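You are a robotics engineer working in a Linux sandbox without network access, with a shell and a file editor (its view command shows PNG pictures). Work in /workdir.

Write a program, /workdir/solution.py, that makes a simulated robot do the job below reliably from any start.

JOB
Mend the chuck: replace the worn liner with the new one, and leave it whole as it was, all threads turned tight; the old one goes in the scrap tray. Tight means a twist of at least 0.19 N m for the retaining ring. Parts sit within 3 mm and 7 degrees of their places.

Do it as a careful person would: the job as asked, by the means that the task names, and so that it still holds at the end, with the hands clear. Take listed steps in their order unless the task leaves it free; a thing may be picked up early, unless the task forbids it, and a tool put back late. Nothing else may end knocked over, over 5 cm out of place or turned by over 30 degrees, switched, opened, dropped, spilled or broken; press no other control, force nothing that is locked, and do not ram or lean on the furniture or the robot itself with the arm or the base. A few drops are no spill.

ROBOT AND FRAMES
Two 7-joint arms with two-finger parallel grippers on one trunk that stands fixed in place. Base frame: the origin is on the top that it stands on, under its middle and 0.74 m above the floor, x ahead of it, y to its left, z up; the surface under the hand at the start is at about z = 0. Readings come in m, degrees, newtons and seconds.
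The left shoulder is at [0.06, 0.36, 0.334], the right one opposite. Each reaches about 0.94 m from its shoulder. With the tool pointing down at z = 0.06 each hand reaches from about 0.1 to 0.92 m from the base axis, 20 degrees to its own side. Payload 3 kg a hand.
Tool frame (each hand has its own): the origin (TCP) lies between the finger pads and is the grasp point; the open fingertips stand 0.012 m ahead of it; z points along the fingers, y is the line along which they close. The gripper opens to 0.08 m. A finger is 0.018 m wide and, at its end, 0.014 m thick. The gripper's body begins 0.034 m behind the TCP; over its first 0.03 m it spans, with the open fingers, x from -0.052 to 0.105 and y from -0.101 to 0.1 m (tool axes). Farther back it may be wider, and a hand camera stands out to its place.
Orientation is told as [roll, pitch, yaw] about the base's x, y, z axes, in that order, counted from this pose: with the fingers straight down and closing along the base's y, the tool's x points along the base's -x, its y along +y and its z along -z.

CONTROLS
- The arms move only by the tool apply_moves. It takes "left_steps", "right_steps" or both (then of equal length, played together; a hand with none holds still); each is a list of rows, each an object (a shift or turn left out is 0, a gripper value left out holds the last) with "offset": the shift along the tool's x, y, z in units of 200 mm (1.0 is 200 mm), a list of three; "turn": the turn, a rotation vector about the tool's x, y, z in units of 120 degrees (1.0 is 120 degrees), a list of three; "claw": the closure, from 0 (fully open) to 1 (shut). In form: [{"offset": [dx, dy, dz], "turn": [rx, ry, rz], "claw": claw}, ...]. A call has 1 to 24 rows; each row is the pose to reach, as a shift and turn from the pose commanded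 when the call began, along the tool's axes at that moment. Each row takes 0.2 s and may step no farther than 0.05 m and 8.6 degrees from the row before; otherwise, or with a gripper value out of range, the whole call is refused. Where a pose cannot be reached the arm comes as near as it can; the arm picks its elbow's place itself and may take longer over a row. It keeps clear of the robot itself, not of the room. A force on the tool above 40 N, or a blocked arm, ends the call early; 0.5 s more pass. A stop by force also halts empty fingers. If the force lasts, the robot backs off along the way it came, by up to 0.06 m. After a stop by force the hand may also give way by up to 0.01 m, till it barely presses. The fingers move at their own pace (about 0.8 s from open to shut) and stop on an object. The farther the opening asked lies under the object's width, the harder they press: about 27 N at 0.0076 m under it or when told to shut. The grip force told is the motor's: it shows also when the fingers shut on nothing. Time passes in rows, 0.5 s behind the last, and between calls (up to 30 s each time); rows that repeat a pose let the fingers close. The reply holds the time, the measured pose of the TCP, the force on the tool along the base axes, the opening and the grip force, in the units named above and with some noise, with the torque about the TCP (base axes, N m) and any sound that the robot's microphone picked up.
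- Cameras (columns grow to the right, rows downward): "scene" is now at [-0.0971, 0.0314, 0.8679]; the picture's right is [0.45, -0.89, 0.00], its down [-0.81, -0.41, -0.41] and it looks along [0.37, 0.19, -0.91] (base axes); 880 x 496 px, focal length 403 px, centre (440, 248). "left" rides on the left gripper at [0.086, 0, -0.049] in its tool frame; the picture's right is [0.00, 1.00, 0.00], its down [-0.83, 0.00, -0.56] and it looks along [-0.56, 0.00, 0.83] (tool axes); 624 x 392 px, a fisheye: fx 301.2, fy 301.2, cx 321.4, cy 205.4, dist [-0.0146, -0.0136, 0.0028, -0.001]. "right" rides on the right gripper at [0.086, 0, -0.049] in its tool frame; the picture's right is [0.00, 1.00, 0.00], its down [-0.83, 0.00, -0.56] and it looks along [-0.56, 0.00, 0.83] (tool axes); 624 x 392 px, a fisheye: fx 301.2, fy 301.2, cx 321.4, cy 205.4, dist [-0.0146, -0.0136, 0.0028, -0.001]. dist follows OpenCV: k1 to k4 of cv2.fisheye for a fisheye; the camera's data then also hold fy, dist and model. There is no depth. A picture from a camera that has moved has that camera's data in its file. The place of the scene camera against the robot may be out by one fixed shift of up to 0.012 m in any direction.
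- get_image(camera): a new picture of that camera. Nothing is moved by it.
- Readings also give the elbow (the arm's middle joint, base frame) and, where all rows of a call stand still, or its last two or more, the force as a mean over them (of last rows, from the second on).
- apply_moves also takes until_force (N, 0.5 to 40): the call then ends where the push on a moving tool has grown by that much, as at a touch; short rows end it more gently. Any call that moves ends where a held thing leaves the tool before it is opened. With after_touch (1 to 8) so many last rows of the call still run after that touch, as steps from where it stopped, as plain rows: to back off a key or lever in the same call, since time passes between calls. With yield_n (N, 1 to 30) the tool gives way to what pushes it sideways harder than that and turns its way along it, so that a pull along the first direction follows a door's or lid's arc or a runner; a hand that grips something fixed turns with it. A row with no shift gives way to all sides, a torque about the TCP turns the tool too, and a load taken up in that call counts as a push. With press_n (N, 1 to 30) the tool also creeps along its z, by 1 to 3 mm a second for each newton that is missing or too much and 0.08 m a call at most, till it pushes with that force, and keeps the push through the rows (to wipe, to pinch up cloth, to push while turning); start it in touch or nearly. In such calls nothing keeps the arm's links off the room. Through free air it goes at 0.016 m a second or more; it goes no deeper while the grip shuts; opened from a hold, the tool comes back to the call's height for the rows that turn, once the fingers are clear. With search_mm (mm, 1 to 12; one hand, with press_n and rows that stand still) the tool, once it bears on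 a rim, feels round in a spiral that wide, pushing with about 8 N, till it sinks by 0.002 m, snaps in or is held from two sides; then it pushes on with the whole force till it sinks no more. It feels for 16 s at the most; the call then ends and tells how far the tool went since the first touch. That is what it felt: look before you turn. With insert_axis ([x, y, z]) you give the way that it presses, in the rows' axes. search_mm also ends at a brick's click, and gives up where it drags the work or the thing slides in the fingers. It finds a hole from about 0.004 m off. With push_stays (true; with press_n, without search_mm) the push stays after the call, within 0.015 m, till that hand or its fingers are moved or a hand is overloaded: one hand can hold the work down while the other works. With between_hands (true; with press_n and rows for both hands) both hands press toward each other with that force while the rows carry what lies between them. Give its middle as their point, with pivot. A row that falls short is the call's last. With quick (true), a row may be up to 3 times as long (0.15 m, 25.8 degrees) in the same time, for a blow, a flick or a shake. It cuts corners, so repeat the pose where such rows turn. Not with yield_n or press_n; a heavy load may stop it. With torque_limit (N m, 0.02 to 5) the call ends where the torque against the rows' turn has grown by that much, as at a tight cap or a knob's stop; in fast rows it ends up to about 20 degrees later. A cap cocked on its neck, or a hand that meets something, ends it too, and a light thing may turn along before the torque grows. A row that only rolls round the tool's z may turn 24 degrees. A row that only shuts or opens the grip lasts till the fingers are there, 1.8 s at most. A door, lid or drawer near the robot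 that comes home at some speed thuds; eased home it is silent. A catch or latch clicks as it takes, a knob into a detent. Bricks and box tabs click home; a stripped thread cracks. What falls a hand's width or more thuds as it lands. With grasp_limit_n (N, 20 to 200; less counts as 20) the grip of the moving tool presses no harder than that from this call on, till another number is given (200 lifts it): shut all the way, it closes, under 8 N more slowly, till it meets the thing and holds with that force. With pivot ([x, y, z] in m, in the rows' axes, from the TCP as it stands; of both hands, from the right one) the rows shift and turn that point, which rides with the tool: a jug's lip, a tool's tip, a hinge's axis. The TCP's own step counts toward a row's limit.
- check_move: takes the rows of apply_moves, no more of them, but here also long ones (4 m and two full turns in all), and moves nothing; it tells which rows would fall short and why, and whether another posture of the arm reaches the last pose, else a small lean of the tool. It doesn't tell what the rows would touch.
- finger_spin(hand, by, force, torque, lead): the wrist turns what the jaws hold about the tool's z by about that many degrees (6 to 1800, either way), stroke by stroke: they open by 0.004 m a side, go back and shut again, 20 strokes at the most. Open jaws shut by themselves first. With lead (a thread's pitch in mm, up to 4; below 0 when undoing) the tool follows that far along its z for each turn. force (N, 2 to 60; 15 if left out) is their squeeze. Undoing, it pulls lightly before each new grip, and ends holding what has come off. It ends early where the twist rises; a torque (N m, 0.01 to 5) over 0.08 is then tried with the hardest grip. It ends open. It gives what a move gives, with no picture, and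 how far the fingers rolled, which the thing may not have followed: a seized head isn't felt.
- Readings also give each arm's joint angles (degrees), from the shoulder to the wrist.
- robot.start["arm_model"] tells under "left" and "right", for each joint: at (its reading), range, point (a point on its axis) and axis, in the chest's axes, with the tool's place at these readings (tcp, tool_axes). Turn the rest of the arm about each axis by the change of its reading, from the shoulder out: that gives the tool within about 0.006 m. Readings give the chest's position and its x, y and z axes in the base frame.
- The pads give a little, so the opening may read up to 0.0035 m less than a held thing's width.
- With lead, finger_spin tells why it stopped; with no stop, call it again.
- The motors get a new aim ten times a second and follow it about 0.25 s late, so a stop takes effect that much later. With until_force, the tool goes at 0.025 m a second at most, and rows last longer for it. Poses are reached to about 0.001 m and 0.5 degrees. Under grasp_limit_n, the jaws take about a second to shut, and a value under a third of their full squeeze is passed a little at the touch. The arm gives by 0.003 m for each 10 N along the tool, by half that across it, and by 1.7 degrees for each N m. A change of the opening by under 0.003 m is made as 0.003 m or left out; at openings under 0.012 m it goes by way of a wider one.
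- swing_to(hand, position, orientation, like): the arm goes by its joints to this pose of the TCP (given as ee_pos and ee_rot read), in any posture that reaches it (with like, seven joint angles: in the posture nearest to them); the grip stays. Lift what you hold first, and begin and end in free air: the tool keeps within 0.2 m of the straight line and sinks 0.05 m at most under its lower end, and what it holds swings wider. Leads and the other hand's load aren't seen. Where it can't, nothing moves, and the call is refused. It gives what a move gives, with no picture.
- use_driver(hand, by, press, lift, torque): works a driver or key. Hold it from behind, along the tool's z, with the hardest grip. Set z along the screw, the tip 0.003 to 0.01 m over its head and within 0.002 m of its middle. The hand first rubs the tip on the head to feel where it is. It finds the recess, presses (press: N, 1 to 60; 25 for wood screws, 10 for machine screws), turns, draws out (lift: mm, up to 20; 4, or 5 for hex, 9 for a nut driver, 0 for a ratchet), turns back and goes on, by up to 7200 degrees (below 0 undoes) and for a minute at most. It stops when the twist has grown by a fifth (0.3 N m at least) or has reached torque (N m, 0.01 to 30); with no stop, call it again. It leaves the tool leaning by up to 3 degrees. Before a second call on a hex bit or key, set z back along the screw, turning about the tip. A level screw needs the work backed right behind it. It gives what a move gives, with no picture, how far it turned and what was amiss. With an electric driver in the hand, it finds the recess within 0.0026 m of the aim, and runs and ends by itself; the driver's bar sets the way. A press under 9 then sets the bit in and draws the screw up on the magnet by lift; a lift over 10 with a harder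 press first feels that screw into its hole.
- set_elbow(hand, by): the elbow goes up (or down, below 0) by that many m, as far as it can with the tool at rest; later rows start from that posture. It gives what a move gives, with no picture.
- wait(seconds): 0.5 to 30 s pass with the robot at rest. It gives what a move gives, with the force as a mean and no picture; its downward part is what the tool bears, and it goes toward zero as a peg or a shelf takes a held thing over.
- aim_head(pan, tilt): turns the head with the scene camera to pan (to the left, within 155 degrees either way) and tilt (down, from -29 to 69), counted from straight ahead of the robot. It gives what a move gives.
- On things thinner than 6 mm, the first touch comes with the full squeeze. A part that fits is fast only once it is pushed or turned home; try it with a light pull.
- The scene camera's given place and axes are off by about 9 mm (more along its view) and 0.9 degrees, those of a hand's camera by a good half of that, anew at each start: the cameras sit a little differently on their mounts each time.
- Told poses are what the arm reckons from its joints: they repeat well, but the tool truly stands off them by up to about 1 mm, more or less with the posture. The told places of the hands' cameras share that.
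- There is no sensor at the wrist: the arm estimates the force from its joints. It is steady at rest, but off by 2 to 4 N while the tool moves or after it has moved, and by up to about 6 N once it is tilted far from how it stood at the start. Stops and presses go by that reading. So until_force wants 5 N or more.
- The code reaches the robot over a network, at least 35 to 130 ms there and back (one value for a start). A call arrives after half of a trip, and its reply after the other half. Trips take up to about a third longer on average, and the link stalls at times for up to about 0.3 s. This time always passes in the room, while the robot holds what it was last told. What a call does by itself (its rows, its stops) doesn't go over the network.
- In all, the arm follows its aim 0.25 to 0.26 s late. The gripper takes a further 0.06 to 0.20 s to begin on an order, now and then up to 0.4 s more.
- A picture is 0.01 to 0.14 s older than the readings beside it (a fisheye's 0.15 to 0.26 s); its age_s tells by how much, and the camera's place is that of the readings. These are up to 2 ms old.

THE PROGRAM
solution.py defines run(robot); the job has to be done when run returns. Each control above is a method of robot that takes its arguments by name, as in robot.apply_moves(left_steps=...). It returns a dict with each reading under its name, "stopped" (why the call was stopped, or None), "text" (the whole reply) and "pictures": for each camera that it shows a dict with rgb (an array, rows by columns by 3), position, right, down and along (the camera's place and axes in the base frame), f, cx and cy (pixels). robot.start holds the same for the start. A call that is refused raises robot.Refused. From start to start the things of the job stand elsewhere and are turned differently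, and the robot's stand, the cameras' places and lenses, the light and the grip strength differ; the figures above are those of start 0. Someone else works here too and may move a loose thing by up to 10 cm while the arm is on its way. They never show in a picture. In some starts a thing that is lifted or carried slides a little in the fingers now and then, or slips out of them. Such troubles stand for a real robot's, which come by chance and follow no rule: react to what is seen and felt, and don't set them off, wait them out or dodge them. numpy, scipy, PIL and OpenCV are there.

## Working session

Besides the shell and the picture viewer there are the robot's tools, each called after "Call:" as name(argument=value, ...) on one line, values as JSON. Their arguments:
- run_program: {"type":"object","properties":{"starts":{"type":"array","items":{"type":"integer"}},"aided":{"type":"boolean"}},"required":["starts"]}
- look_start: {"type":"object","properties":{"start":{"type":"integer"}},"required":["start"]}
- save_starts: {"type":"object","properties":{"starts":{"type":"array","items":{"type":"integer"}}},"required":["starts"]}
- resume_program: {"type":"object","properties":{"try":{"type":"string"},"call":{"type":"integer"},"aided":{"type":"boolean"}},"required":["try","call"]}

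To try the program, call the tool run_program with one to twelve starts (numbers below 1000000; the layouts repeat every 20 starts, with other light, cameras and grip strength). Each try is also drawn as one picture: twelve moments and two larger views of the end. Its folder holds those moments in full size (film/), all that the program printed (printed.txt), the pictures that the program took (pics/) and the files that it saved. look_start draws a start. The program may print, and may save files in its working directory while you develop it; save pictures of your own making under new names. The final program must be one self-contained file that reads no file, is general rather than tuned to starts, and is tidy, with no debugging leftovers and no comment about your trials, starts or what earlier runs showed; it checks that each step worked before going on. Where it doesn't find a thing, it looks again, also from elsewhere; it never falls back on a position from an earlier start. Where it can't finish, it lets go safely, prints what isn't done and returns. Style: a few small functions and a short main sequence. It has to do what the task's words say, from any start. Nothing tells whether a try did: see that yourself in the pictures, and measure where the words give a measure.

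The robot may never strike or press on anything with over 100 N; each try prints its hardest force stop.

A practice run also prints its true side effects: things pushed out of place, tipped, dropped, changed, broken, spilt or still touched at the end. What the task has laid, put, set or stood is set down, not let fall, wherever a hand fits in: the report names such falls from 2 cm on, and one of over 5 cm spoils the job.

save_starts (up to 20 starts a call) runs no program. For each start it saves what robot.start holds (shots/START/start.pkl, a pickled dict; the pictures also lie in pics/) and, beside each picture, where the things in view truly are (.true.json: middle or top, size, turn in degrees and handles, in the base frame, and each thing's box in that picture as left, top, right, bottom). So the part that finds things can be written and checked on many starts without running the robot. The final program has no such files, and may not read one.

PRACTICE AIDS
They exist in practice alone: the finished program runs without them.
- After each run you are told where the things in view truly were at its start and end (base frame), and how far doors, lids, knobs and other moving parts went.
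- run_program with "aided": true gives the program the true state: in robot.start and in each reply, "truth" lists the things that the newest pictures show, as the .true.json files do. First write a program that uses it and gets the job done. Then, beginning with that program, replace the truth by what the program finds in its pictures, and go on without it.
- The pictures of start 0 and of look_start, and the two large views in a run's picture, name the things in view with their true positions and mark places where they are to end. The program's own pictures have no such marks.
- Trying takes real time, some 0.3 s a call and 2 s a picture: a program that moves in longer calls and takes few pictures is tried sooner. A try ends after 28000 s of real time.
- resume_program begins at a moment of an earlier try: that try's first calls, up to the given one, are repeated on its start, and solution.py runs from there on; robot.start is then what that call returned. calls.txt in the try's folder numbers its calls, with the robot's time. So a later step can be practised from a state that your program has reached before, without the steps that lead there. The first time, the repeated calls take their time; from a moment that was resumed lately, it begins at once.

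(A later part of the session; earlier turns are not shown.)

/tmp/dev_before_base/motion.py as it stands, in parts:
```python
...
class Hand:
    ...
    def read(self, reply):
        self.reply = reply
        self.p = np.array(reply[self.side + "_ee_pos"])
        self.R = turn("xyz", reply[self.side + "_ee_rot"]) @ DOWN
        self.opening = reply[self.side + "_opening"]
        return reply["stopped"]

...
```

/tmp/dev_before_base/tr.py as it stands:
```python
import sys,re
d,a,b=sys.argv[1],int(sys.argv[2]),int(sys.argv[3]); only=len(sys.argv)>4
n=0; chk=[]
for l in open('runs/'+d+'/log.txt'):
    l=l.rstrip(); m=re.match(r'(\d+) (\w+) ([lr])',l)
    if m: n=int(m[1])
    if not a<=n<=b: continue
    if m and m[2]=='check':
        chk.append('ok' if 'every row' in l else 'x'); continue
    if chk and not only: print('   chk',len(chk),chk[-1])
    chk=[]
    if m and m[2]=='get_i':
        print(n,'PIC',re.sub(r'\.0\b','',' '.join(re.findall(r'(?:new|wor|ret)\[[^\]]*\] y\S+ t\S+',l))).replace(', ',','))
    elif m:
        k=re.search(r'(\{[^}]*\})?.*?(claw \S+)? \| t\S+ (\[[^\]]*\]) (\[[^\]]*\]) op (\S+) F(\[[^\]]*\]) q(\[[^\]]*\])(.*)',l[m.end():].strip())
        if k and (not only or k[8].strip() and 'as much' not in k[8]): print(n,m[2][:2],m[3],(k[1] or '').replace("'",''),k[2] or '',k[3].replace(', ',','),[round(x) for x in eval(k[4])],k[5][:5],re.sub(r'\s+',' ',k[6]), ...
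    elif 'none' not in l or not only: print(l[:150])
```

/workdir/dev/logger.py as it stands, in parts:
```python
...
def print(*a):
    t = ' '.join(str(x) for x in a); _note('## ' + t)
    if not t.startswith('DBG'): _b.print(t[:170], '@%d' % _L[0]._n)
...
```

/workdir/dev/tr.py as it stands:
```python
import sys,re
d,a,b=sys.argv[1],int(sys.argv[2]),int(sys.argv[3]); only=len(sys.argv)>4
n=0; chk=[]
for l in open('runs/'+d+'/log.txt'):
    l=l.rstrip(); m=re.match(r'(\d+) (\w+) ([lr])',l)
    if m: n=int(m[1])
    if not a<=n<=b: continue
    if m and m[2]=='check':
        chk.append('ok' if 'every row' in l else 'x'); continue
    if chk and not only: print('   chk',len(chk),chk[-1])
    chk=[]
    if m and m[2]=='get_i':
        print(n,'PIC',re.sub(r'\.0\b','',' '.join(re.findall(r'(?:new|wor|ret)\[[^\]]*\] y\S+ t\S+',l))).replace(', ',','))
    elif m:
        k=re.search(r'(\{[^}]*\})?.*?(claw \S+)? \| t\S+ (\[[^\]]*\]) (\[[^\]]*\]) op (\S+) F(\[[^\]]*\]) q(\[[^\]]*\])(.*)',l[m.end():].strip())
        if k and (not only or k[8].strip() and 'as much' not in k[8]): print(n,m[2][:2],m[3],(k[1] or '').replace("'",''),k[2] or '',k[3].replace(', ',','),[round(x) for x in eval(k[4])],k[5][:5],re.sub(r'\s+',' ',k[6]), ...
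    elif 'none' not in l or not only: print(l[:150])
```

```bash
cd /workdir && cat dev/p2_vision.py
```

```text
class View:
    """A picture, as rays and as colours measured against the bench mat."""

    def __init__(self, picture, mount=np.zeros(6)):
        self.picture = picture
        self.position, self.axes = self.pose(mount)
        v, u = np.indices(picture["rgb"].shape[:2])
        self.rays = self.flatten(np.dstack([u, v]))
        logs = np.log(cv2.GaussianBlur(picture["rgb"].astype(np.float32), (0, 0), 0.8) + 6)
        self.table = self.hit(self.rays, np.zeros(3))
        mat = (np.abs(self.table[..., :2] - [0.24, 0]) < [0.16, 0.35]).all(-1)
        mat &= (logs.sum(-1) > 9) & (logs[..., 0] - logs[..., 2] < 0.5)
        red, self.light, blue = np.moveaxis(logs - np.median(logs[mat] if mat.any() else logs[v > 0], 0), -1, 0)
        a, b = red - self.light, self.light - blue
        yellow = (b > 0.75) & (b > 3.6 * a)
        fringe = cv2.dilate(cv2.erode(yellow.astype(np.uint8), np.ones((3, 3))), np.ones((9, 9))) > 0
        self.colours = {
            "red": (a > 0.5) & (b < 0.45 * a),
            "brown": (a > 0.17) & (a < 0.75) & (b > 0.45 * a) & (b < 1.35 * a) & (self.light < 0),
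            "gold": (b > 0.2) & (b > 1.4 * a) & ~fringe,
            "yellow": yellow,
            "blue": a + b < -0.17,
            "cream": (a + b > 0.16) & (a + b < 0.36) & (self.light > 0),
        }

    def pose(self, mount):
        """Place and axes of the camera, corrected by a shift and a turn on its mount."""
        axes = np.array([self.picture[name] for name in ("right", "down", "along")])
        return self.picture["position"] + mount[:3] @ axes, Rotation.from_rotvec(mount[3:]).as_matrix() @ axes

    def flatten(self, pixels):
        """Where the pixels' rays cross the plane one unit ahead of the camera."""
        lens = self.picture
        xy = (pixels - [lens["cx"], lens["cy"]]) / [lens["f"], lens.get("fy", lens["f"])]
        if "dist" not in lens:
            return xy
        angles = np.linspace(0, 1.35, 300)
        bent = angles * np.polyval([*lens["dist"][::-1], 1], angles ** 2)
        r = np.linalg.norm(xy, axis=-1, keepdims=True) + 1e-9
        return xy / r * np.tan(np.interp(r, bent, angles))

    def hit(self, rays, point, normal=UP):
        ways = rays @ self.axes[:2] + self.axes[2]
        reach = (point - self.position) @ normal / (ways @ normal + 1e-12)
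        return self.position + ways * np.where(reach > 0, reach, 99)[..., None]

    def blobs(self, colour):
        mask = self.colours[colour].astype(np.uint8)
        cores = cv2.morphologyEx(mask, cv2.MORPH_OPEN, np.ones((3, 3)))
        mask &= cv2.dilate(cores, np.ones((3, 3)))
        mask = cv2.morphologyEx(mask, cv2.MORPH_CLOSE, np.ones((5, 5)))
        contours = cv2.findContours(mask, cv2.RETR_EXTERNAL, cv2.CHAIN_APPROX_NONE)[0]
        return [c[:, 0] for c in contours if cv2.contourArea(c) > 12]

    def spot(self, thing, z, least=0.65, most=1.45):
        """Place and edge of every blob that has the thing's colour and, at height z, about its size."""
        found = []
        for blob in self.blobs(thing.colour):
            hull = cv2.moments(cv2.convexHull(self.flatten(blob).astype(np.float32)))
            middle = np.array([hull["m10"], hull["m01"]]) / hull["m00"]
            p = self.hit(middle, z * UP)
            radius = np.sqrt(hull["m00"] / np.pi) * (1 + middle @ middle) ** -0.75 * np.linalg.norm(p - self.position)
            if least < radius / thing.radius < most:
                found.append((p, self.flatten(blob[::len(blob) // 150 + 1])))
        return found

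    def silhouette(self, points, mount=None):
        position, axes = (self.position, self.axes) if mount is None else self.pose(mount)
        local = (points - position) @ axes.T
        return ConvexHull(local[:, :2] / np.maximum(local[:, 2:], 0.005))

    def misses(self, edge, points, mount=None):
        """By how many pixels each point of an edge lies outside the silhouette of these points."""
        sides = self.silhouette(points, mount).equations
        outside = (edge @ sides[:, :2].T + sides[:, 2]).max(1) * self.picture["f"]
        return outside / (1 + (edge ** 2).sum(1)) ** 0.75 + 0.5


def fit(sightings, corners, p, R, leeway, sunk=-1.0, calibrate=False):
    """The pose near (p, R) whose silhouette above sunk best follows the edges: (score, p, R, camera's mount)."""
    spread = np.r_[leeway, 0.006, 0.006, 0.015, [0.01] * 3][:12 if calibrate else 6]

    def pose(x):
        return p + x[:3], Rotation.from_rotvec(x[3:6]).as_matrix() @ R

    def misses(x):
        middle, axes = pose(x)
        points = np.maximum(middle + corners @ axes.T, [-np.inf, -np.inf, sunk])
        return np.concatenate([view.misses(edge, points, x[6:] if calibrate else None) for view, edge in sightings])

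    def residuals(u, scale):
        miss = misses(u * spread) / scale
        return np.r_[np.sign(miss) * np.sqrt(np.log1p(miss ** 2)), 2 * u]

    u = np.zeros(len(spread))
    for scale in (8.0, 1.5):
        u = least_squares(residuals, u, args=(scale,), max_nfev=25).x
    return np.mean(np.exp(-(misses(u * spread) / 1.5) ** 2)), *pose(u * spread), (u * spread)[6:]


def flange_side(view, p, R):
    """1 if the ring's narrow bore is at the end that its z points to, -1 if at the other, 0 if no end shows."""
    near = np.sign((view.position - p) @ R[:, 2])
    face = p + near * 0.0145 * R[:, 2]
    if near * (view.position - face) @ R[:, 2] < 0.33 * np.linalg.norm(view.position - face):
        return 0
    x, y, _ = np.moveaxis((view.hit(view.rays, face, R[:, 2]) - face) @ R, -1, 0)
    r, sector = np.hypot(x, y), (np.arctan2(y, x) * 8 / np.pi % 16).astype(int) + 1
    edges = np.hypot(*np.gradient(view.light))
    narrow, wide = (np.median(maximum(edges, sector * (np.abs(r - bore) < 0.0015), np.arange(1, 17)))
                    for bore in (0.0145, 0.0225))
    return near * (narrow > 2 * wide) - near * (wide > 1.5 * narrow)


def find_chuck(view, ring):
    """The chuck stands under the nearest ring in sight; the leaflet behind it shows more of them."""
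    places = [at(p, 0) for p, _ in view.spot(ring, RING_SEAT) if 0.05 < p[0] < 0.6 and abs(p[1]) < 0.45]
    if not places:
        raise Trouble("the chuck is not in sight")
    return min(places, key=lambda p: p[0])


def find_leaflet(view, chuck):
    """Middle and axes of the leaflet's foot edge; x points behind it."""
    ahead = (np.abs(view.table - chuck - [0.2, 0, 0]) < [0.16, 0.42, 1]).all(-1)
    card = cv2.morphologyEx((view.colours["cream"] & ahead).astype(np.uint8), cv2.MORPH_OPEN, np.ones((3, 3)))
    count, labels, sizes, _ = cv2.connectedComponentsWithStats(cv2.dilate(card, np.ones((5, 5))))
    if count < 2 or sizes[1:, cv2.CC_STAT_AREA].max() < 1000:
        raise Trouble("the leaflet is not in sight")
    points = view.table[(labels == 1 + np.argmax(sizes[1:, cv2.CC_STAT_AREA])) & (card > 0)]
    R = min((turn("z", yaw) for yaw in np.arange(-40, 40, 0.5)),
            key=lambda R: np.mean(points @ R[:, 0]) - np.percentile(points @ R[:, 0], 0.2))
    behind, along = (points @ R).T[:2]
    foot = np.percentile(behind, 0.2)
    if foot < chuck @ R[:, 0] + 0.06:
        raise Trouble("the chuck cannot be told from its picture on the leaflet")
    return R @ [foot, np.mean(np.percentile(along[behind < foot + 0.04], [1, 99])), 0], R
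```

```bash
cd /workdir && ls runs | tail -15; ls runs/044_start248 runs/044_start248/film runs/044_start248/pics | head -90; cat dev/logger.py; cat dev/mont.py
```

```text
043_start244
043_start245
043_start246
044_start247
044_start248
044_start249
044_start250
044_start251
044_start252
044_start253
044_start254
044_start255
044_start256
044_start257
044_start258
runs/044_start248:
calls.txt
film
film.png
log.txt
pics
printed.txt
shot006.pkl
shot011.pkl
shot014.pkl
shot017.pkl
shot026.pkl
shot029.pkl
shot032.pkl
shot035.pkl
shot088.pkl
shot096.pkl
shot105.pkl
shot112.pkl
shot115.pkl
shot126.pkl
shot133.pkl
shot145.pkl
shot150.pkl
shot157.pkl
shot164.pkl
shot167.pkl
shot174.pkl
shot179.pkl
shot191.pkl
shot194.pkl
shot197.pkl
shot200.pkl
shot205.pkl
shot222.pkl
shot225.pkl
shot228.pkl
solution.py

runs/044_start248/film:
00_0s.png
01_21s.png
02_37s.png
03_63s.png
04_89s.png
05_117s.png
06_138s.png
07_175s.png
08_223s.png
09_281s.png
10_336s.png
11_461s.png

runs/044_start248/pics:
000_left.json
000_left.png
000_right.json
000_right.png
000_scene.json
000_scene.png
007_scene.json
007_scene.png
013_right.json
013_right.png
017_right.json
017_right.png
020_right.json
020_right.png
033_left.json
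033_left.png
036_left.json
036_left.png
040_left.json
040_left.png
043_left.json
043_left.png
111_left.json
111_left.png
120_left.json
120_left.png
130_left.json
130_left.png
138_right.json
138_right.png
141_right.json
141_right.png
154_left.json
154_left.png
162_left.json
162_left.png

# ---- dev logger
import pickle as _pk, json as _js
_run = run
class _Log:
    def __init__(s, robot):
        s._r = robot; s._f = open('log.txt', 'w'); s.start = robot.start; s.Refused = robot.Refused; s._n = 0; s._k = 0; s._last = robot.start
    def __getattr__(s, name):
        f = getattr(s._r, name)
        def call(**kw):
            r = f(**kw); s._n += 1
            side = 'left' if ('left_steps' in kw or kw.get('hand') == 'left') else 'right'
            rows = kw.get(side + '_steps'); o = {k: v for k, v in kw.items() if not k.endswith('_steps') and k not in ('position', 'orientation', 'like', 'hand', 'camera')}
            line = '%d %s %s %s' % (s._n, name[:5], side[0], o or '')
            if rows: line += ' n%d d%s w%s %s' % (len(rows), np.round(np.array(rows[-1].get('offset', [0] * 3)) * 200, 1), np.round(np.array(rows[-1].get('turn', [0] * 3)) * 120), 'claw %.2f' % rows[-1]['claw'] if 'claw' in rows[-1] else '')
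            if side + '_ee_pos' in r:
                s._last = r
                line += ' | t%.0f %s %s op %.4f F%s q%s' % (r['t'], r[side + '_ee_pos'], r[side + '_ee_rot'], r[side + '_opening'], np.round(r[side + '_ft_force']).astype(int), np.round(r[side + '_joint angles']).astype(int))
            if name == 'get_image':
                s._k += 1
                pic = dict(r['pictures'][kw['camera']])
                _pk.dump(dict(mount={h.side: h.mount for h in _B[0].hands}, pic=pic, cam=kw['camera'], truth=r.get('truth'), last={k: v for k, v in s._last.items() if k not in ('pictures', 'text', 'truth')}), open('shot%03d.pkl' % s._n, 'wb'))
                if r.get('truth'): line += ' ' + ' '.join('%s%s y%s t%s' % (x['name'][:3], x['centre'], x['yaw'], x['tilt']) for x in r['truth'] if x['name'] in ('new liner', 'worn liner', 'retaining ring'))
            else:
                line += ' ' + ' / '.join(l.replace('the force on the tool', 'F').replace('stopped in row', 'STOP').split('; the commanded')[0][:130] for l in r['text'].split('\n') if not l.startswith(('left_', 'right_', 'chest', 'head', 't:')) and 'joints allow' not in l and 'stops so far' not in l)
            s._f.write(line + '\n'); s._f.flush()
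            return r
        return call
def run(robot):
    _run(_Log(robot))
import builtins as _b
_look, _survey, _attempt = Bench.look, Bench.measure, Bench.attempt
_L = []; _B = []; _bi = Bench.__init__
def _bin(s, robot): _bi(s, robot); _B.append(s)
Bench.__init__ = _bin
def _note(t): _L[0]._f.write(t + '\n')
def print(*a):
    t = ' '.join(str(x) for x in a); _note('## ' + t)
    if not t.startswith('DBG'): _b.print(t[:170], '@%d' % _L[0]._n)
def _desc(t): return '%s %s yaw%.1f lean%.0f' % (t.name, np.round(t.p, 4), yaw_of(t.R), t.lean())
def _lk(s, hand, thing, view, *a):
    m = _look(s, hand, thing, view, *a); _note('   LOOK ' + (thing.name + ' none' if m is None else _desc(thing) + ' moved %.1f' % (m * 1000))); return m
def _sv(s, views, part, *a, **k):
    m = _survey(s, views, part, *a, **k); _note('   SURVEY ' + _desc(part)); return m
Bench.look, Bench.measure = _lk, _sv
def run(robot):
    _L.append(_Log(robot)); _run(_L[0])
import sys,cv2,numpy as np
# usage: mont.py out cols scale [crop x0,y0,x1,y1|-] files...
out,cols,sc,crop=sys.argv[1],int(sys.argv[2]),float(sys.argv[3]),sys.argv[4]
ims=[]
for f in sys.argv[5:]:
    im=cv2.imread(f)
    if crop!='-':
        x0,y0,x1,y1=map(int,crop.split(',')); im=im[y0:y1,x0:x1]
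    im=cv2.resize(im,None,fx=sc,fy=sc,interpolation=cv2.INTER_CUBIC if sc>=1 else cv2.INTER_AREA)
    p=f.split('/'); cv2.putText(im,(p[1][:14]+' ' if p[0]=='runs' else '')+p[-1][:-4],(4,14),0,0.45,(0,255,255),1)
    ims.append(im)
h=max(i.shape[0] for i in ims); w=max(i.shape[1] for i in ims)
ims=[cv2.copyMakeBorder(i,0,h-i.shape[0],0,w-i.shape[1],0) for i in ims]
while len(ims)%cols: ims.append(np.zeros_like(ims[0]))
cv2.imwrite(out,np.vstack([np.hstack(ims[k:k+cols]) for k in range(0,len(ims),cols)]))
```

```bash
cd /workdir && python3 dev/mont.py /tmp/a.png 2 1 - runs/044_start248/pics/111_left.png runs/044_start248/pics/120_left.png runs/044_start248/pics/130_left.png runs/044_start248/pics/141_right.png; cat runs/044_start248/printed.txt | head -20; grep -n "^8[2-7] " runs/044_start248/log.txt | cut -c1-330
```

```text
take_ring_off: something is under the ring @92
put: something is under the ring @100
the chuck is mended @232
87:82 apply l  n1 d[0 0 0] w[0 0 0] claw 1.00 | t148 [0.3298, -0.09, 0.0859] [0.1, 0.1, 166.0] op 0.0551 F[2 0 0] q[  40   22   18  132  -14   27 -125] 
88:83 apply l  n12 d[ 0.   0.  -0.1] w[  0.   0. -15.]  | t151 [0.3301, -0.0903, 0.0859] [0.1, 0.0, -179.4] op 0.0551 F[ 1 -2 -1] q[  42   22   15  132  -12   27 -112] 
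89:84 apply l {'until_force': 10} n9 d[  0.   -0.  -25.3] w[0. 0. 0.]  | t153 [0.3299, -0.0902, 0.101] [0.0, 0.0, -179.4] op 0.0546 F[ 0 -1 -4] q[  42   20   16  132  -11   29 -112] STOP 7 (left hand): F changed by as much as was asked
90:85 apply l {'until_force': 18} n4 d[ 0.  -0.  -9.9] w[0. 0. 0.]  | t154 [0.3304, -0.0901, 0.1107] [0.0, 0.0, -179.4] op 0.0546 F[ 1 -3 -2] q[  41   19   17  132  -11   30 -113] 
91:86 check l  n13 d[-147.5   -6.1   92.9] w[ -0.   0. -29.]  every row is in reach
92:87 apply l  n12 d[-147.5   -6.1   51.9] w[ -0.   0. -29.]  | t158 [0.1824, -0.0867, 0.0594] [0.0, -0.3, -149.9] op 0.0546 F[ 2 -1 -3] q[ 59  19  14 143 -14  18 -66] 
```

View /tmp/a.png

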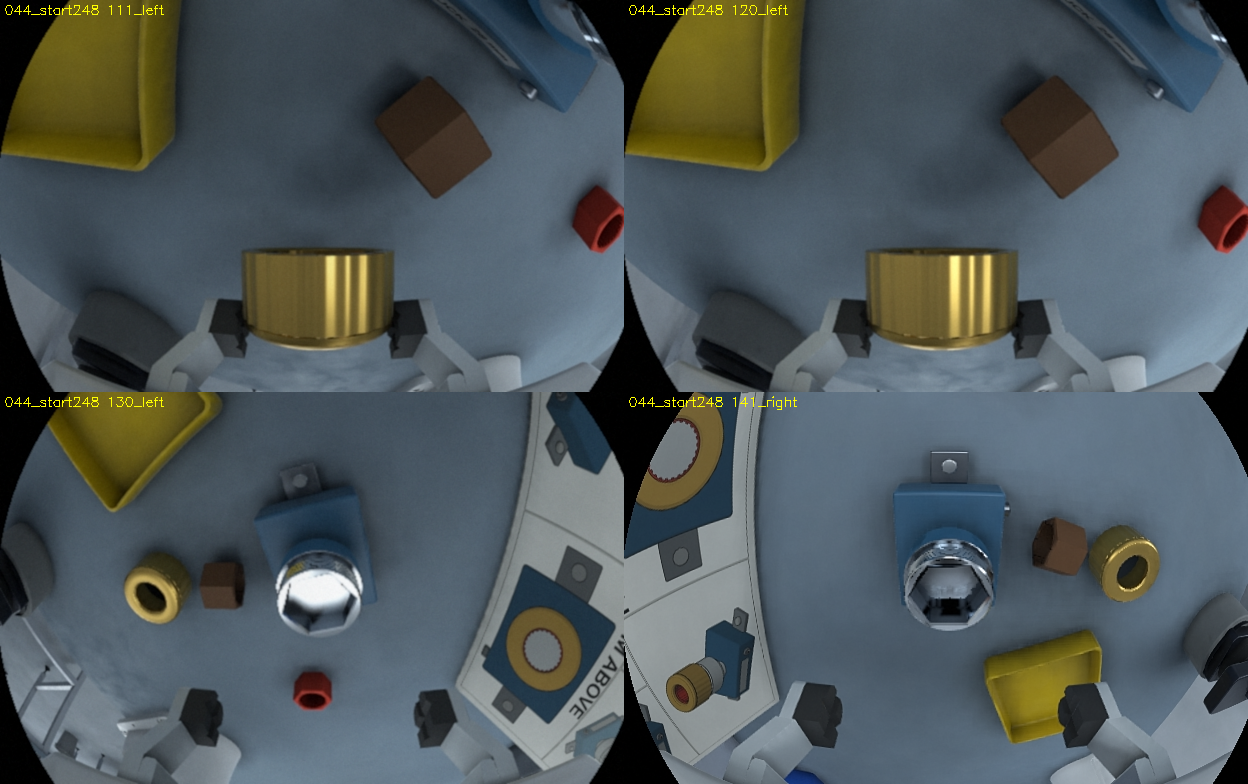

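```bash
cd /workdir && cat > dev/pulls.py <<'E'
import glob,re,sys
for d in sorted(glob.glob(sys.argv[1])):
    try: L=open(d+'/log.txt').read().split('\n')
    except: continue
    out=[]
    for i,l in enumerate(L):
        if "'until_force': 10}" in l:
            z0=float(re.search(r'\| t\d+ \[[^,]+, [^,]+, ([^\]]+)\]',L[i-1]).group(1))
            m=re.search(r'\| t\d+ \[[^,]+, [^,]+, ([^\]]+)\].* op (\S+) F(\[.*?\])',l)
            z1=float(m.group(1))
            w=re.search(r' w\[(.*?)\]',L[i-1]).group(1).split()[-1]
            Fp=re.search(r' F(\[.*?\])',L[i-1]).group(1)
            if z1-z0>0.001 or abs(float(w))<100: out.append('%s:%.0f%s op%s Fb%s'%(w,(z1-z0)*1000,'S' if 'STOP' in l else '',m.group(2)[3:],Fp.replace(' ','') if 0 else Fp))
    print(d[5:],' | '.join(out), '##' if any('under the ring' in l for l in L) else '')
E
python3 dev/pulls.py 'runs/04[1-4]_*'; python3 dev/pulls.py 'runs/03[1-8]_*' | grep "S op" | grep -v ":0S" | head -20;  sed -n 100,112p runs/044_start248/calls.txt | cut -c1-150
```

```text
041_start212 -180.:25 op551 Fb[0 0 0] 
041_start213 -180.:25 op558 Fb[-10   2   0] 
041_start214 -15.:25 op554 Fb[0 0 1] 
041_start215 -180.:25 op554 Fb[4 0 0] 
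041_start216 -15.:25 op548 Fb[ 2 -1 -1] 
041_start217 -15.:25 op558 Fb[-1 -1  0] 
041_start218 -180.:25 op549 Fb[ 1  0 -1] 
041_start219 -180.:25 op557 Fb[ 1 -1  1] 
041_start220 -180.:26 op548 Fb[ 0  2 -1] 
041_start221 -180.:16S op546 Fb[ 2 -3 -2] ##
041_start222 -180.:25 op554 Fb[ 2  1 -1] 
041_start223 -15.:25 op558 Fb[-1 -2 -2] 
042_start221 -180.:25 op555 Fb[ 2 -1 -1] 
042_start224 -180.:25 op554 Fb[-2  3  0] 
042_start225 -180.:25 op559 Fb[-5  2  0] 
042_start226 -15.:25 op549 Fb[-1  0  0] 
042_start227 -180.:25 op554 Fb[ 5 -2 -2] 
042_start228 -15.:25 op554 Fb[-2  0  2] 
042_start229 -15.:25 op549 Fb[ 1  0 -1] 
042_start230 -180.:25 op554 Fb[-4  0  0] 
042_start231 -15.:25 op550 Fb[ 0 -3  2] 
042_start232 -180.:25 op548 Fb[ 1  2 -1] 
042_start233 -180.:25 op558 Fb[ 5 -1  0] 
042_start234 -15.:25 op552 Fb[ 2 -2  0] 
043_start235 -15.:25 op548 Fb[0 0 0] 
043_start236 -15.:25 op551 Fb[-2  0  0] 
043_start237 -180.:25 op556 Fb[-10  -6  11] 
043_start238 -180.:25 op548 Fb[-1 -1  1] 
043_start239 -180.:25 op558 Fb[2 0 0] 
043_start240 -180.:25 op549 Fb[ 3  1 -1] 
043_start241 -180.:4S op554 Fb[ 4 -2  4] 
043_start242 -180.:25 op552 Fb[-5  0  2] 
043_start243 -15.:25 op557 Fb[ 1 -1 -1] 
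043_start244 -15.:25 op549 Fb[-2  1  1] 
043_start245 -180.:25 op560 Fb[ 3 -4  2] 
043_start246 -15.:25 op549 Fb[-1  0  0] 
044_start247 -180.:26 op557 Fb[-5 -3  0] 
044_start248 -15.:15S op546 Fb[ 1 -2 -1] ##
044_start249 -180.:25 op554 Fb[-1 -2 -1] 
044_start250 -180.:25 op558 Fb[3 1 0] 
044_start251 -15.:25 op551 Fb[ 0  1 -1] 
044_start252 -180.:24 op550 Fb[-2 -1  1] 
044_start253 -180.:25 op558 Fb[-3  0  0] 
044_start254 -15.:25 op547 Fb[ 0  0 -1] 
044_start255 -180.:25 op554 Fb[-2  1 -2] 
044_start256 -15.:25 op549 Fb[ 1  0 -1] 
044_start257 -180.:26 op557 Fb[ 4  2 -2] 
044_start258 -180.:25 op550 Fb[1 0 0] 
037_start123 -180.:25 op558 Fb[-2  1 -1] | -15.:-0S op552 Fb[ 0  1 -1] | -15.:25 op558 Fb[ 1  0 -1] 
037_start160 -180.:25 op551 Fb[ 3  0 -1] | -15.:-0S op559 Fb[3 4 0] | -15.:24 op557 Fb[0 1 0] 
100 170.3 s apply_moves
101 171.4 s apply_moves
102 172.4 s apply_moves
103 172.6 s check_move
104 175.4 s apply_moves
105 175.5 s get_image
106 176.0 s check_move
107 179.0 s apply_moves
108 181.4 s swing_to
109 183.5 s swing_to
110 183.7 s check_move
111 188.3 s apply_moves
112 188.4 s get_image
```

```bash
cd /workdir && awk '$2>144 && $2<159' runs/044_start248/calls.txt; head -3 runs/044_start248/calls.txt; grep -n "until_force': 10" runs/041_start221/log.txt | tail -1 | cut -c1-200;  awk '$2>125 && $2<150' runs/041_start221/calls.txt | tr '\n' ';'
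```

```text
80 144.9 s apply_moves
81 146.1 s apply_moves
82 147.8 s apply_moves
83 150.9 s apply_moves
84 152.9 s apply_moves
85 154.4 s apply_moves
86 154.5 s check_move
87 157.8 s apply_moves
88 157.9 s get_image
89 158.1 s check_move
1 2.0 s apply_moves
2 4.1 s swing_to
3 6.3 s apply_moves
80:77 apply l {'until_force': 10} n9 d[ -0.    0.  -24.5] w[0. 0. 0.]  | t137 [0.1798, -0.0401, 0.1022] [0.1, -0.2, -28.2] op 0.0546 F[0 2 0] q[ 74   6  -1 153   0  21  45] STOP 9 (left hand): F chang
73 129.1 s apply_moves;74 130.3 s apply_moves;75 131.9 s apply_moves;76 134.9 s apply_moves;77 137.3 s apply_moves;78 138.5 s apply_moves;79 138.6 s check_move;80 141.6 s apply_moves;81 141.7 s get_image;82 141.9 s check_move;83 143.1 s apply_moves;84 144.7 s apply_moves;85 145.8 s apply_moves;86 147.8 s apply_moves;87 147.9 s check_move;88 149.0 s apply_moves;89 149.3 s get_image;90 149.7 s check_move;
```

```bash
cd /workdir && cp solution.py /tmp/sol_logger.py && cat > solution.py <<'E'
import numpy as np
def run(robot):
    def tr():
        r = robot.get_image(camera="left")
        return ' '.join('%s%s t%s' % (x['name'][:4], x['centre'], x['tilt']) for x in r['truth'] if x['name'] in ('worn liner', 'retaining ring'))
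    r = robot.start
    print(r['left_ee_pos'], r['left_opening'], r['left_ft_force'], tr())
    for k in range(9):
        r = robot.apply_moves(left_steps=[{"offset": [0, 0, -0.002 / 0.2]}], until_force=10)
        print(r['left_ee_pos'], r['left_opening'], r['left_ft_force'], r['left_torque'], bool(r['stopped']), tr())
E
```

```text
(no output)
```

Call:
resume_program(try="044_start248", call=83, aided=true)

```text
start 248: the program ran to its end; ended at 160 s after 19 calls; force stops 0; side effects: cc ring is still touched; picture: runs/045_start248/film.png
truly, at the start (base frame, m): new liner middle [0.285, -0.236, 0.013], turned 76.0 degrees; retaining ring middle [0.33, -0.09, 0.077], turned -90.0 degrees; worn liner middle [0.33, -0.09, 0.073], turned -90.0 degrees; scrap tray top [0.222, 0.076, 0.004], turned -70.0 degrees; leaflet middle [0.584, -0.108, 0.133], turned -105.0 degrees; serviced bin middle [0.632, -0.63, 0.038], turned -92.0 degrees
truly, at the end (base frame, m): new liner middle [0.285, -0.236, 0.013], turned 76.0 degrees; retaining ring middle [0.33, -0.09, 0.089], turned -78.0 degrees; worn liner middle [0.33, -0.09, 0.073], turned -90.0 degrees; scrap tray top [0.222, 0.076, 0.004], turned -70.0 degrees; scrap tray middle [0.222, 0.076, 0.014], turned -70.0 degrees; leaflet middle [0.584, -0.108, 0.133], turned -105.0 degrees
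[0.3298, -0.0903, 0.0859] 0.0551 [1.2, -1.5, -0.9] reta[0.33, -0.09, 0.083] t0 worn[0.33, -0.09, 0.073] t0
[0.3299, -0.0902, 0.0872] 0.0551 [0.8, -0.5, -3.4] [0.15, 0.17, -0.18] False reta[0.33, -0.09, 0.084] t0 worn[0.33, -0.09, 0.073] t0
[0.3298, -0.0904, 0.0887] 0.0551 [1.1, -1.0, -3.5] [0.07, 0.18, -0.22] False reta[0.33, -0.09, 0.086] t0 worn[0.33, -0.09, 0.073] t0
[0.3299, -0.0905, 0.0908] 0.0551 [0.8, -0.5, -3.8] [0.02, 0.08, -0.02] False reta[0.33, -0.09, 0.088] t0 worn[0.33, -0.09, 0.073] t0
[0.3298, -0.0908, 0.0942] 0.0551 [1.4, -1.5, -2.9] [0.2, 0.08, -0.04] False reta[0.33, -0.09, 0.091] t0 worn[0.33, -0.09, 0.073] t0
[0.3297, -0.0906, 0.0955] 0.0551 [1.4, -1.3, -3.1] [0.11, 0.11, -0.16] False reta[0.33, -0.09, 0.092] t0 worn[0.33, -0.09, 0.073] t0
[0.3295, -0.0902, 0.0985] 0.0546 [1.4, -0.3, -4.4] [-0.1, -0.04, -0.13] True reta[0.33, -0.09, 0.083] t0 worn[0.33, -0.09, 0.073] t0
[0.3296, -0.0901, 0.0992] 0.0546 [0.9, -0.1, -3.6] [0.07, 0.0, -0.06] False reta[0.33, -0.09, 0.084] t0 worn[0.33, -0.09, 0.073] t0
[0.3296, -0.0901, 0.1024] 0.0546 [2.0, -0.6, -3.2] [0.0, 0.29, -0.13] False reta[0.33, -0.09, 0.087] t0 worn[0.33, -0.09, 0.073] t0
[0.3299, -0.0902, 0.1042] 0.0546 [1.9, -0.1, -3.1] [0.0, 0.28, 0.01] False reta[0.33, -0.09, 0.089] t0 worn[0.33, -0.09, 0.073] t0
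```

```bash
cd /workdir && cat > dev/rel.py <<'E'
import glob,re,sys
for d in sorted(glob.glob(sys.argv[1])):
    try: L=[l for l in open(d+'/log.txt').read().split('\n') if l[:1].isdigit()]
    except: continue
    out=[]
    for i,l in enumerate(L):
        if 'claw' in l and 'claw 1.00' not in l and ('until_force' in L[i-1] or 'press_n' in L[i-1]):
            z=float(re.search(r'\| t\d+ \[[^,]+, [^,]+, ([^\]]+)\]',L[i-1]).group(1))
            op=float(re.search(r' op (\S+)',L[i-1]).group(1))
            if "'until_force': 10" in L[i-2]: continue
            out.append('%s%.0f'%('R' if op>0.045 else 'L',z*1000))
    print(d[5:].replace('_start',':'),' '.join(out),end=' ; ')
E
python3 dev/rel.py 'runs/04[1-4]_*'; python3 dev/rel.py 'runs/03[148]_*'
```

```text
041:212 R17 L34 L86 R86 ; 041:213 R18 L36 L87 R86 ; 041:214 R17 L34 L85 R86 ; 041:215 R18 L35 L86 R86 ; 041:216 R17 L34 L90 R86 ; 041:217 R17 L34 L23 L86 R86 ; 041:218 R17 L36 L92 R86 ; 041:219 R18 L37 L86 R86 ; 041:220 R18 L34 L87 R85 ; 041:221 R49 ; 041:222 R18 L37 L87 R85 ; 041:223 R17 L36 L86 R86 ; 042:221 R17 L36 L90 R86 ; 042:224 R18 L36 L92 R86 ; 042:225 R17 L36 L87 R86 ; 042:226 R18 L36 L92 R86 ; 042:227 R17 L36 L24 L92 R86 ; 042:228 R18 L36 L86 R86 ; 042:229 R18 L36 L92 R86 ; 042:230 R19 L36 L91 R86 ; 042:231 R18 L36 L86 R86 ; 042:232 R18 L35 L86 R85 ; 042:233 R18 L40 L86 R86 ; 042:234 R17 L36 L86 R86 ; 043:235 R18 L39 L87 R86 ; 043:236 R18 L36 L86 R86 ; 043:237 R18 L36 L24 L87 R86 ; 043:238 R18 L36 L91 R85 ; 043:239 R17 L38 L87 R86 ; 043:240 R18 L38 L86 R86 ; 043:241 R20 L35 L87 R86 ; 043:242 R18 L36 L86 R86 ; 043:243 R18 L39 L86 R86 ; 043:244 R18 L36 L92 R86 ; 043:245 R18 L37 L86 R86 ; 043:246 R18 L36 L86 R86 ; 044:247 R17 L36 L22 L86 R85 ; 044:248 R48 L23 L25 L87 R85 ; 044:249 R18 L36 L92 R86 ; 044:250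 R19 L35 L94 R86 ; 044:251 R18 L36 L88 R85 ; 044:252 R17 L36 L86 R86 ; 044:253 R18 L35 L86 R86 ; 044:254 R18 L36 L86 R86 ; 044:255 R18 L36 L86 R85 ; 044:256 R17 L40 L92 R86 ; 044:257 R18 L37 L24 L86 R85 ; 044:258 R18 L36 L92 R85 ; 031:100 R18 L35 L86 R86 ; 031:101 R17 L39 L86 R86 ; 031:102 R16 L35 L93 R86 ; 031:103 R18 L34 L86 R85 ; 031:104 R18 L34 L97 R85 ; 031:105 R18 L36 L86 R93 ; 031:106 R18 L34 L86 R86 ; 031:107 L35 L31 L93 R36 R27 R85 ; 031:108 R18 L34 L86 R86 ; 031:109 R19 L42 L92 R86 ; 034:110 R18 L34 L92 R85 ; 034:111 R17 L87 R86 ; 034:112 R17 L34 L86 R86 ; 034:113 R18 L35 L87 R86 ; 034:114 R18 L35 L86 R86 ; 034:115 R17 L35 L87 R85 ; 034:116 R18 L40 L87 R86 ; 034:117 R17 L35 L23 L86 R86 ; 034:118 R18 L35 L92 R86 ; 034:119 R16 L36 L91 R86 ; 038:200 R18 L34 L86 R86 ; 038:201 R17 L35 L86 R86 ; 038:202 L34 L88 R35 R33 R30 R85 ; 038:203 R18 L36 L86 R85 ; 038:204 R17 L35 L92 R86 ; 038:205 R18 L34 L86 R86 ; 038:206 R17 L37 L86 R86 ; 038:207 R17 L34 L22 L86 R85 ; 038:208 R18 L39 L87 R39 ; 038:209 R19 L38 L92 R85 ; 038:210 R18 L35 L92 R85 ; 038:211 R18 L88 R86 ; 
```

```bash
cd /workdir && for r in 042_start224 044_start250 044_start258 042_start228; do echo $r; python3 dev/tr.py $r 100 190 | grep -B12 -A3 "press_n\|0.09[0-9]*\] .*0.02[0-9] .*STOP" | grep -v "chk\|PIC" | cut -c1-130 | head -22; done
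```

```text
042_start224
128 ap l  claw 0.26 [0.3673,-0.087,0.1199] [0, 0, -100] 0.059 [-3 2 1] [ 55 19 0 129 0 32 -45] 
129 ap l   [0.3678,-0.0888,0.0864] [0, 0, -4] 0.059 [-2 1 1] [ 74 24 -17 128 14 30 41] 
130 ap l   [0.3667,-0.089,0.0865] [0, 0, -5] 0.059 [-2 1 1] [ 74 24 -17 128 14 29 41] 
   LOOK new liner [ 0.3657 -0.0897  0.013 ] yaw25.1 lean0 moved 1.9
132 ap l   [0.3657,-0.09,0.0865] [0, 0, -5] 0.059 [0 2 1] [ 74 24 -17 128 14 29 41] 
133 ap l {until_force: 9}  [0.3653,-0.0899,0.0306] [0, 0, -5] 0.059 [-2 2 2] [ 72 32 -14 126 19 24 37] 
134 ap l  claw 1.00 [0.3652,-0.0901,0.0318] [0, 0, -5] 0.022 [1 2 4] [ 72 32 -14 126 19 23 37] 
135 ap l {until_force: 15}  [0.3649,-0.0904,0.051] [0, 0, -5] 0.022 [-2 3 1] [ 73 29 -15 127 18 25 38] 
136 ap l   [0.28,-0.0411,0.1159] [0, 0, 0] 0.022 [0 4 2] [ 82 9 -20 146 8 26 56] 
137 ap l   [0.28,-0.0401,0.1171] [0, 0, 0] 0.022 [-1 4 1] [ 82 9 -20 146 8 26 56] 
138 ap l {until_force: 5}  [0.2795,-0.0403,0.0918] [0, 0, 0] 0.022 [-2 3 1] [ 81 13 -18 146 11 22 53]  STOP 10 (left hand): F chan
139 ap l  claw 0.26 [0.2795,-0.0403,0.0917] [0, 0, 0] 0.059 [-2 3 1] [ 81 13 -18 146 11 22 53] 
141 ap l   [0.2802,-0.0407,0.1092] [0, 0, -147] 0.059 [0 2 0] [ 62 10 -1 146 0 24 -86] 
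044_start250
129 ap l  claw 0.26 [0.4155,-0.1287,0.1203] [0, 0, -99] 0.059 [0 0 0] [ 54 27 0 116 0 38 -45] 
130 ap l   [0.415,-0.1276,0.0869] [0, 0, -24] 0.059 [1 0 0] [ 68 31 -14 115 13 35 22] 
131 ap l   [0.4148,-0.1284,0.0858] [0, 0, -24] 0.059 [1 0 1] [ 68 32 -14 115 13 35 22] 
   LOOK new liner [ 0.4149 -0.1286  0.013 ] yaw5.0 lean0 moved 0.9
133 ap l   [0.4149,-0.1294,0.0857] [0, 0, -25] 0.059 [1 0 1] [ 68 32 -14 115 13 35 20] 
134 ap l {until_force: 9}  [0.4146,-0.1293,0.0309] [0, 0, -25] 0.059 [1 1 0] [ 66 38 -11 113 14 30 19] 
135 ap l  claw 1.00 [0.4145,-0.1292,0.032] [0, 0, -25] 0.023 [1 2 3] [ 66 38 -11 113 14 30 20] 
136 ap l {until_force: 15}  [0.4145,-0.1288,0.0513] [0, 0, -25] 0.023 [ 1 1 -1] [ 68 36 -13 114 15 32 19] 
137 ap l   [0.329,-0.1391,0.1167] [0, 0, -60] 0.023 [1 0 0] [ 69 22 -7 124 5 34 -2] 
138 ap l   [0.329,-0.139,0.1175] [0, 0, -60] 0.023 [ 1 0 -1] [ 69 22 -7 124 5 34 -2] 
139 ap l {until_force: 5}  [0.329,-0.1388,0.1059] [0, 0, -60] 0.023 [0 2 0] [ 69 24 -7 124 5 33 -2]  STOP 6 (left hand): F changed
140 ap l {press_n: 6, search_mm: 3}  [0.329,-0.1378,0.0937] [0, 0, -60] 0.023 [ 1 -1 1] [ 68 25 -7 124 6 31 -2]  the left tool wen
141 ap l  claw 0.26 [0.329,-0.1378,0.0936] [0, 0, -60] 0.059 [1 0 0] [ 68 25 -7 124 6 31 -2] 
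143 ap l   [0.3296,-0.139,0.111] [0, 0, 151] 0.059 [0 0 0] [ 42 24 19 123 -14 34 -137] 
044_start258
100 ap r {until_force: 9}  [0.3295,0.0602,0.0908] [0, 0, 120] 0.059 [0 0 1] [ 42 18 14 137 -10 25 -56] 
101 ap r  claw 1.00 [0.329,0.0606,0.0923] [0, 0, 120] 0.022 [ 0 -2 6] [ 42 18 14 137 -9 26 -56]  STOP 1 (right hand): F passed its
102 ap r {until_force: 15}  [0.3294,0.0602,0.1104] [0, 0, 120] 0.021 [-1 0 1] [ 41 15 15 137 -8 28 -57] 
104 ap r   [0.322,0.2786,0.0726] [0, 0, 180] 0.021 [ 1 -1 0] [ 48 47 24 92 -24 46 -98] 
--
120 ap r  claw 0.26 [0.2763,0.1513,0.1195] [0, 0, 112] 0.058 [1 1 1] [ 51 21 16 126 -10 33 -38] 
121 ap r   [0.281,0.1477,0.0855] [0, 0, 96] 0.058 [-1 0 2] [ 56 25 10 126 -9 29 -23] 
122 ap r   [0.2799,0.1486,0.0852] [0, 0, 96] 0.058 [0 0 0] [ 56 25 10 126 -9 29 -23] 
   LOOK new liner [0.28   0.1483 0.013 ] yaw7.2 lean0 moved 0.2
124 ap r   [0.2797,0.1486,0.0857] [0, 0, 97] 0.058 [1 1 1] [ 56 25 10 126 -9 30 -24] 
125 ap r {until_force: 9}  [0.2801,0.1488,0.0311] [0, 0, 97] 0.058 [0 0 1] [ 58 32 8 124 -11 24 -22] 
126 ap r  claw 1.00 [0.2801,0.1488,0.0314] [0, 0, 97] 0.021 [ 0 -1 3] [ 58 32 8 124 -11 24 -22] 
127 ap r {until_force: 15}  [0.2798,0.1483,0.051] [0, 0, 97] 0.021 [-1 0 0] [ 57 30 9 125 -11 26 -23] 
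128 ap r   [0.3285,0.0598,0.1164] [0, 0, 120] 0.021 [-1 0 0] [ 42 14 15 138 -8 28 -57] 
129 ap r   [0.3285,0.0599,0.1164] [0, 0, 120] 0.021 [-1 0 0] [ 42 14 15 138 -8 28 -57] 
130 ap r {until_force: 5}  [0.3298,0.0602,0.104] [0, 0, 120] 0.021 [ 0 -1 2] [ 42 16 14 138 -9 27 -56]  STOP 6 (right hand): F cha
131 ap r {press_n: 6, search_mm: 3}  [0.3302,0.0593,0.0915] [0, 0, 120] 0.021 [0 0 2] [ 42 18 14 137 -11 25 -54]  the right tool w
132 ap r  claw 0.26 [0.3302,0.0593,0.0914] [0, 0, 120] 0.058 [0 0 1] [ 42 18 14 137 -11 25 -54] 
134 ap r   [0.3297,0.0596,0.1496] [0, 0, -8] 0.058 [-1 0 -1] [ 60 9 -3 138 1 33 64] 
042_start228
   LOOK scrap tray [0.2231 0.0726 0.014 ] yaw109.7 lean0 moved 6.8
104 ap r   [0.33,-0.0905,0.1501] [0, 0, 90] 0.080 [ 1 1 -2] [ 42 -7 4 160 2 28 -46] 
   LOOK worn liner [ 0.3298 -0.0944  0.0763] yaw30.4 lean0 moved 5.4
107 ap r  claw 0.26 [0.3301,-0.0903,0.15] [0, 0, 90] 0.058 [ 1 1 -2] [ 42 -7 4 160 2 28 -46] 
108 ap r   [0.3296,-0.0902,0.1458] [0, 0, 60] 0.058 [ 0 -1 -2] [ 38 -7 7 160 2 27 -17] 
109 ap r   [0.3296,-0.0902,0.1458] [0, 0, 60] 0.058 [ 0 -1 -2] [ 38 -7 7 160 2 27 -17] 
110 ap r   [0.3296,-0.0902,0.1458] [0, 0, 60] 0.058 [ 0 -1 -2] [ 38 -7 7 160 2 27 -17] 
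111 ap r {until_force: 9}  [0.3295,-0.0902,0.0909] [0, 0, 60] 0.058 [ 2 0 -1] [ 38 4 7 160 -2 16 -14] 
112 ap r  claw 1.00 [0.3292,-0.0901,0.092] [0, 0, 61] 0.022 [ 2 -1 2] [ 38 4 7 159 -1 16 -15]  STOP 1 (right hand): F passed its l
113 ap r {until_force: 15}  [0.3296,-0.0902,0.1114] [0, 0, 61] 0.021 [ 0 1 -2] [ 38 0 7 160 0 20 -16] 
115 ap r   [0.2238,0.0729,0.0715] [0, 0, 30] 0.021 [0 0 0] [ 58 17 9 144 -8 19 45] 
--
135 ap l  claw 0.26 [0.2833,-0.2371,0.121] [0, 0, -115] 0.058 [0 1 1] [ 66 31 4 108 -3 41 -43] 
136 ap l   [0.2839,-0.2361,0.0787] [0, 0, -135] 0.058 [0 2 3] [ 63 36 7 107 -6 37 -61] 
137 ap l   [0.2849,-0.235,0.0786] [0, 0, -134] 0.058 [-1 1 0] [ 63 36 7 107 -6 37 -61] 
   LOOK new liner [ 0.2861 -0.2353  0.013 ] yaw16.2 lean0 moved 0.5
139 ap l   [0.2862,-0.2349,0.0785] [0, 0, -134] 0.058 [-1 -1 2] [ 63 36 7 107 -6 37 -61] 
140 ap l {until_force: 9}  [0.2857,-0.2356,0.0236] [0, 0, -134] 0.058 [-2 0 2] [ 63 43 6 105 -8 32 -60] 
141 ap l  claw 1.00 [0.2858,-0.2356,0.0236] [0, 0, -134] 0.022 [-2 0 2] [ 63 43 6 105 -8 32 -60] 
142 ap l {until_force: 15}  [0.2857,-0.2355,0.0439] [0, 0, -134] 0.022 [-2 1 2] [ 63 40 7 106 -7 34 -60] 
143 ap l   [0.3304,-0.0901,0.1087] [0, 0, -120] 0.022 [0 1 1] [ 54 18 4 133 -2 29 -59] 
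144 ap l   [0.3304,-0.0902,0.1087] [0, 0, -120] 0.022 [0 1 1] [ 54 18 4 133 -2 29 -59] 
```

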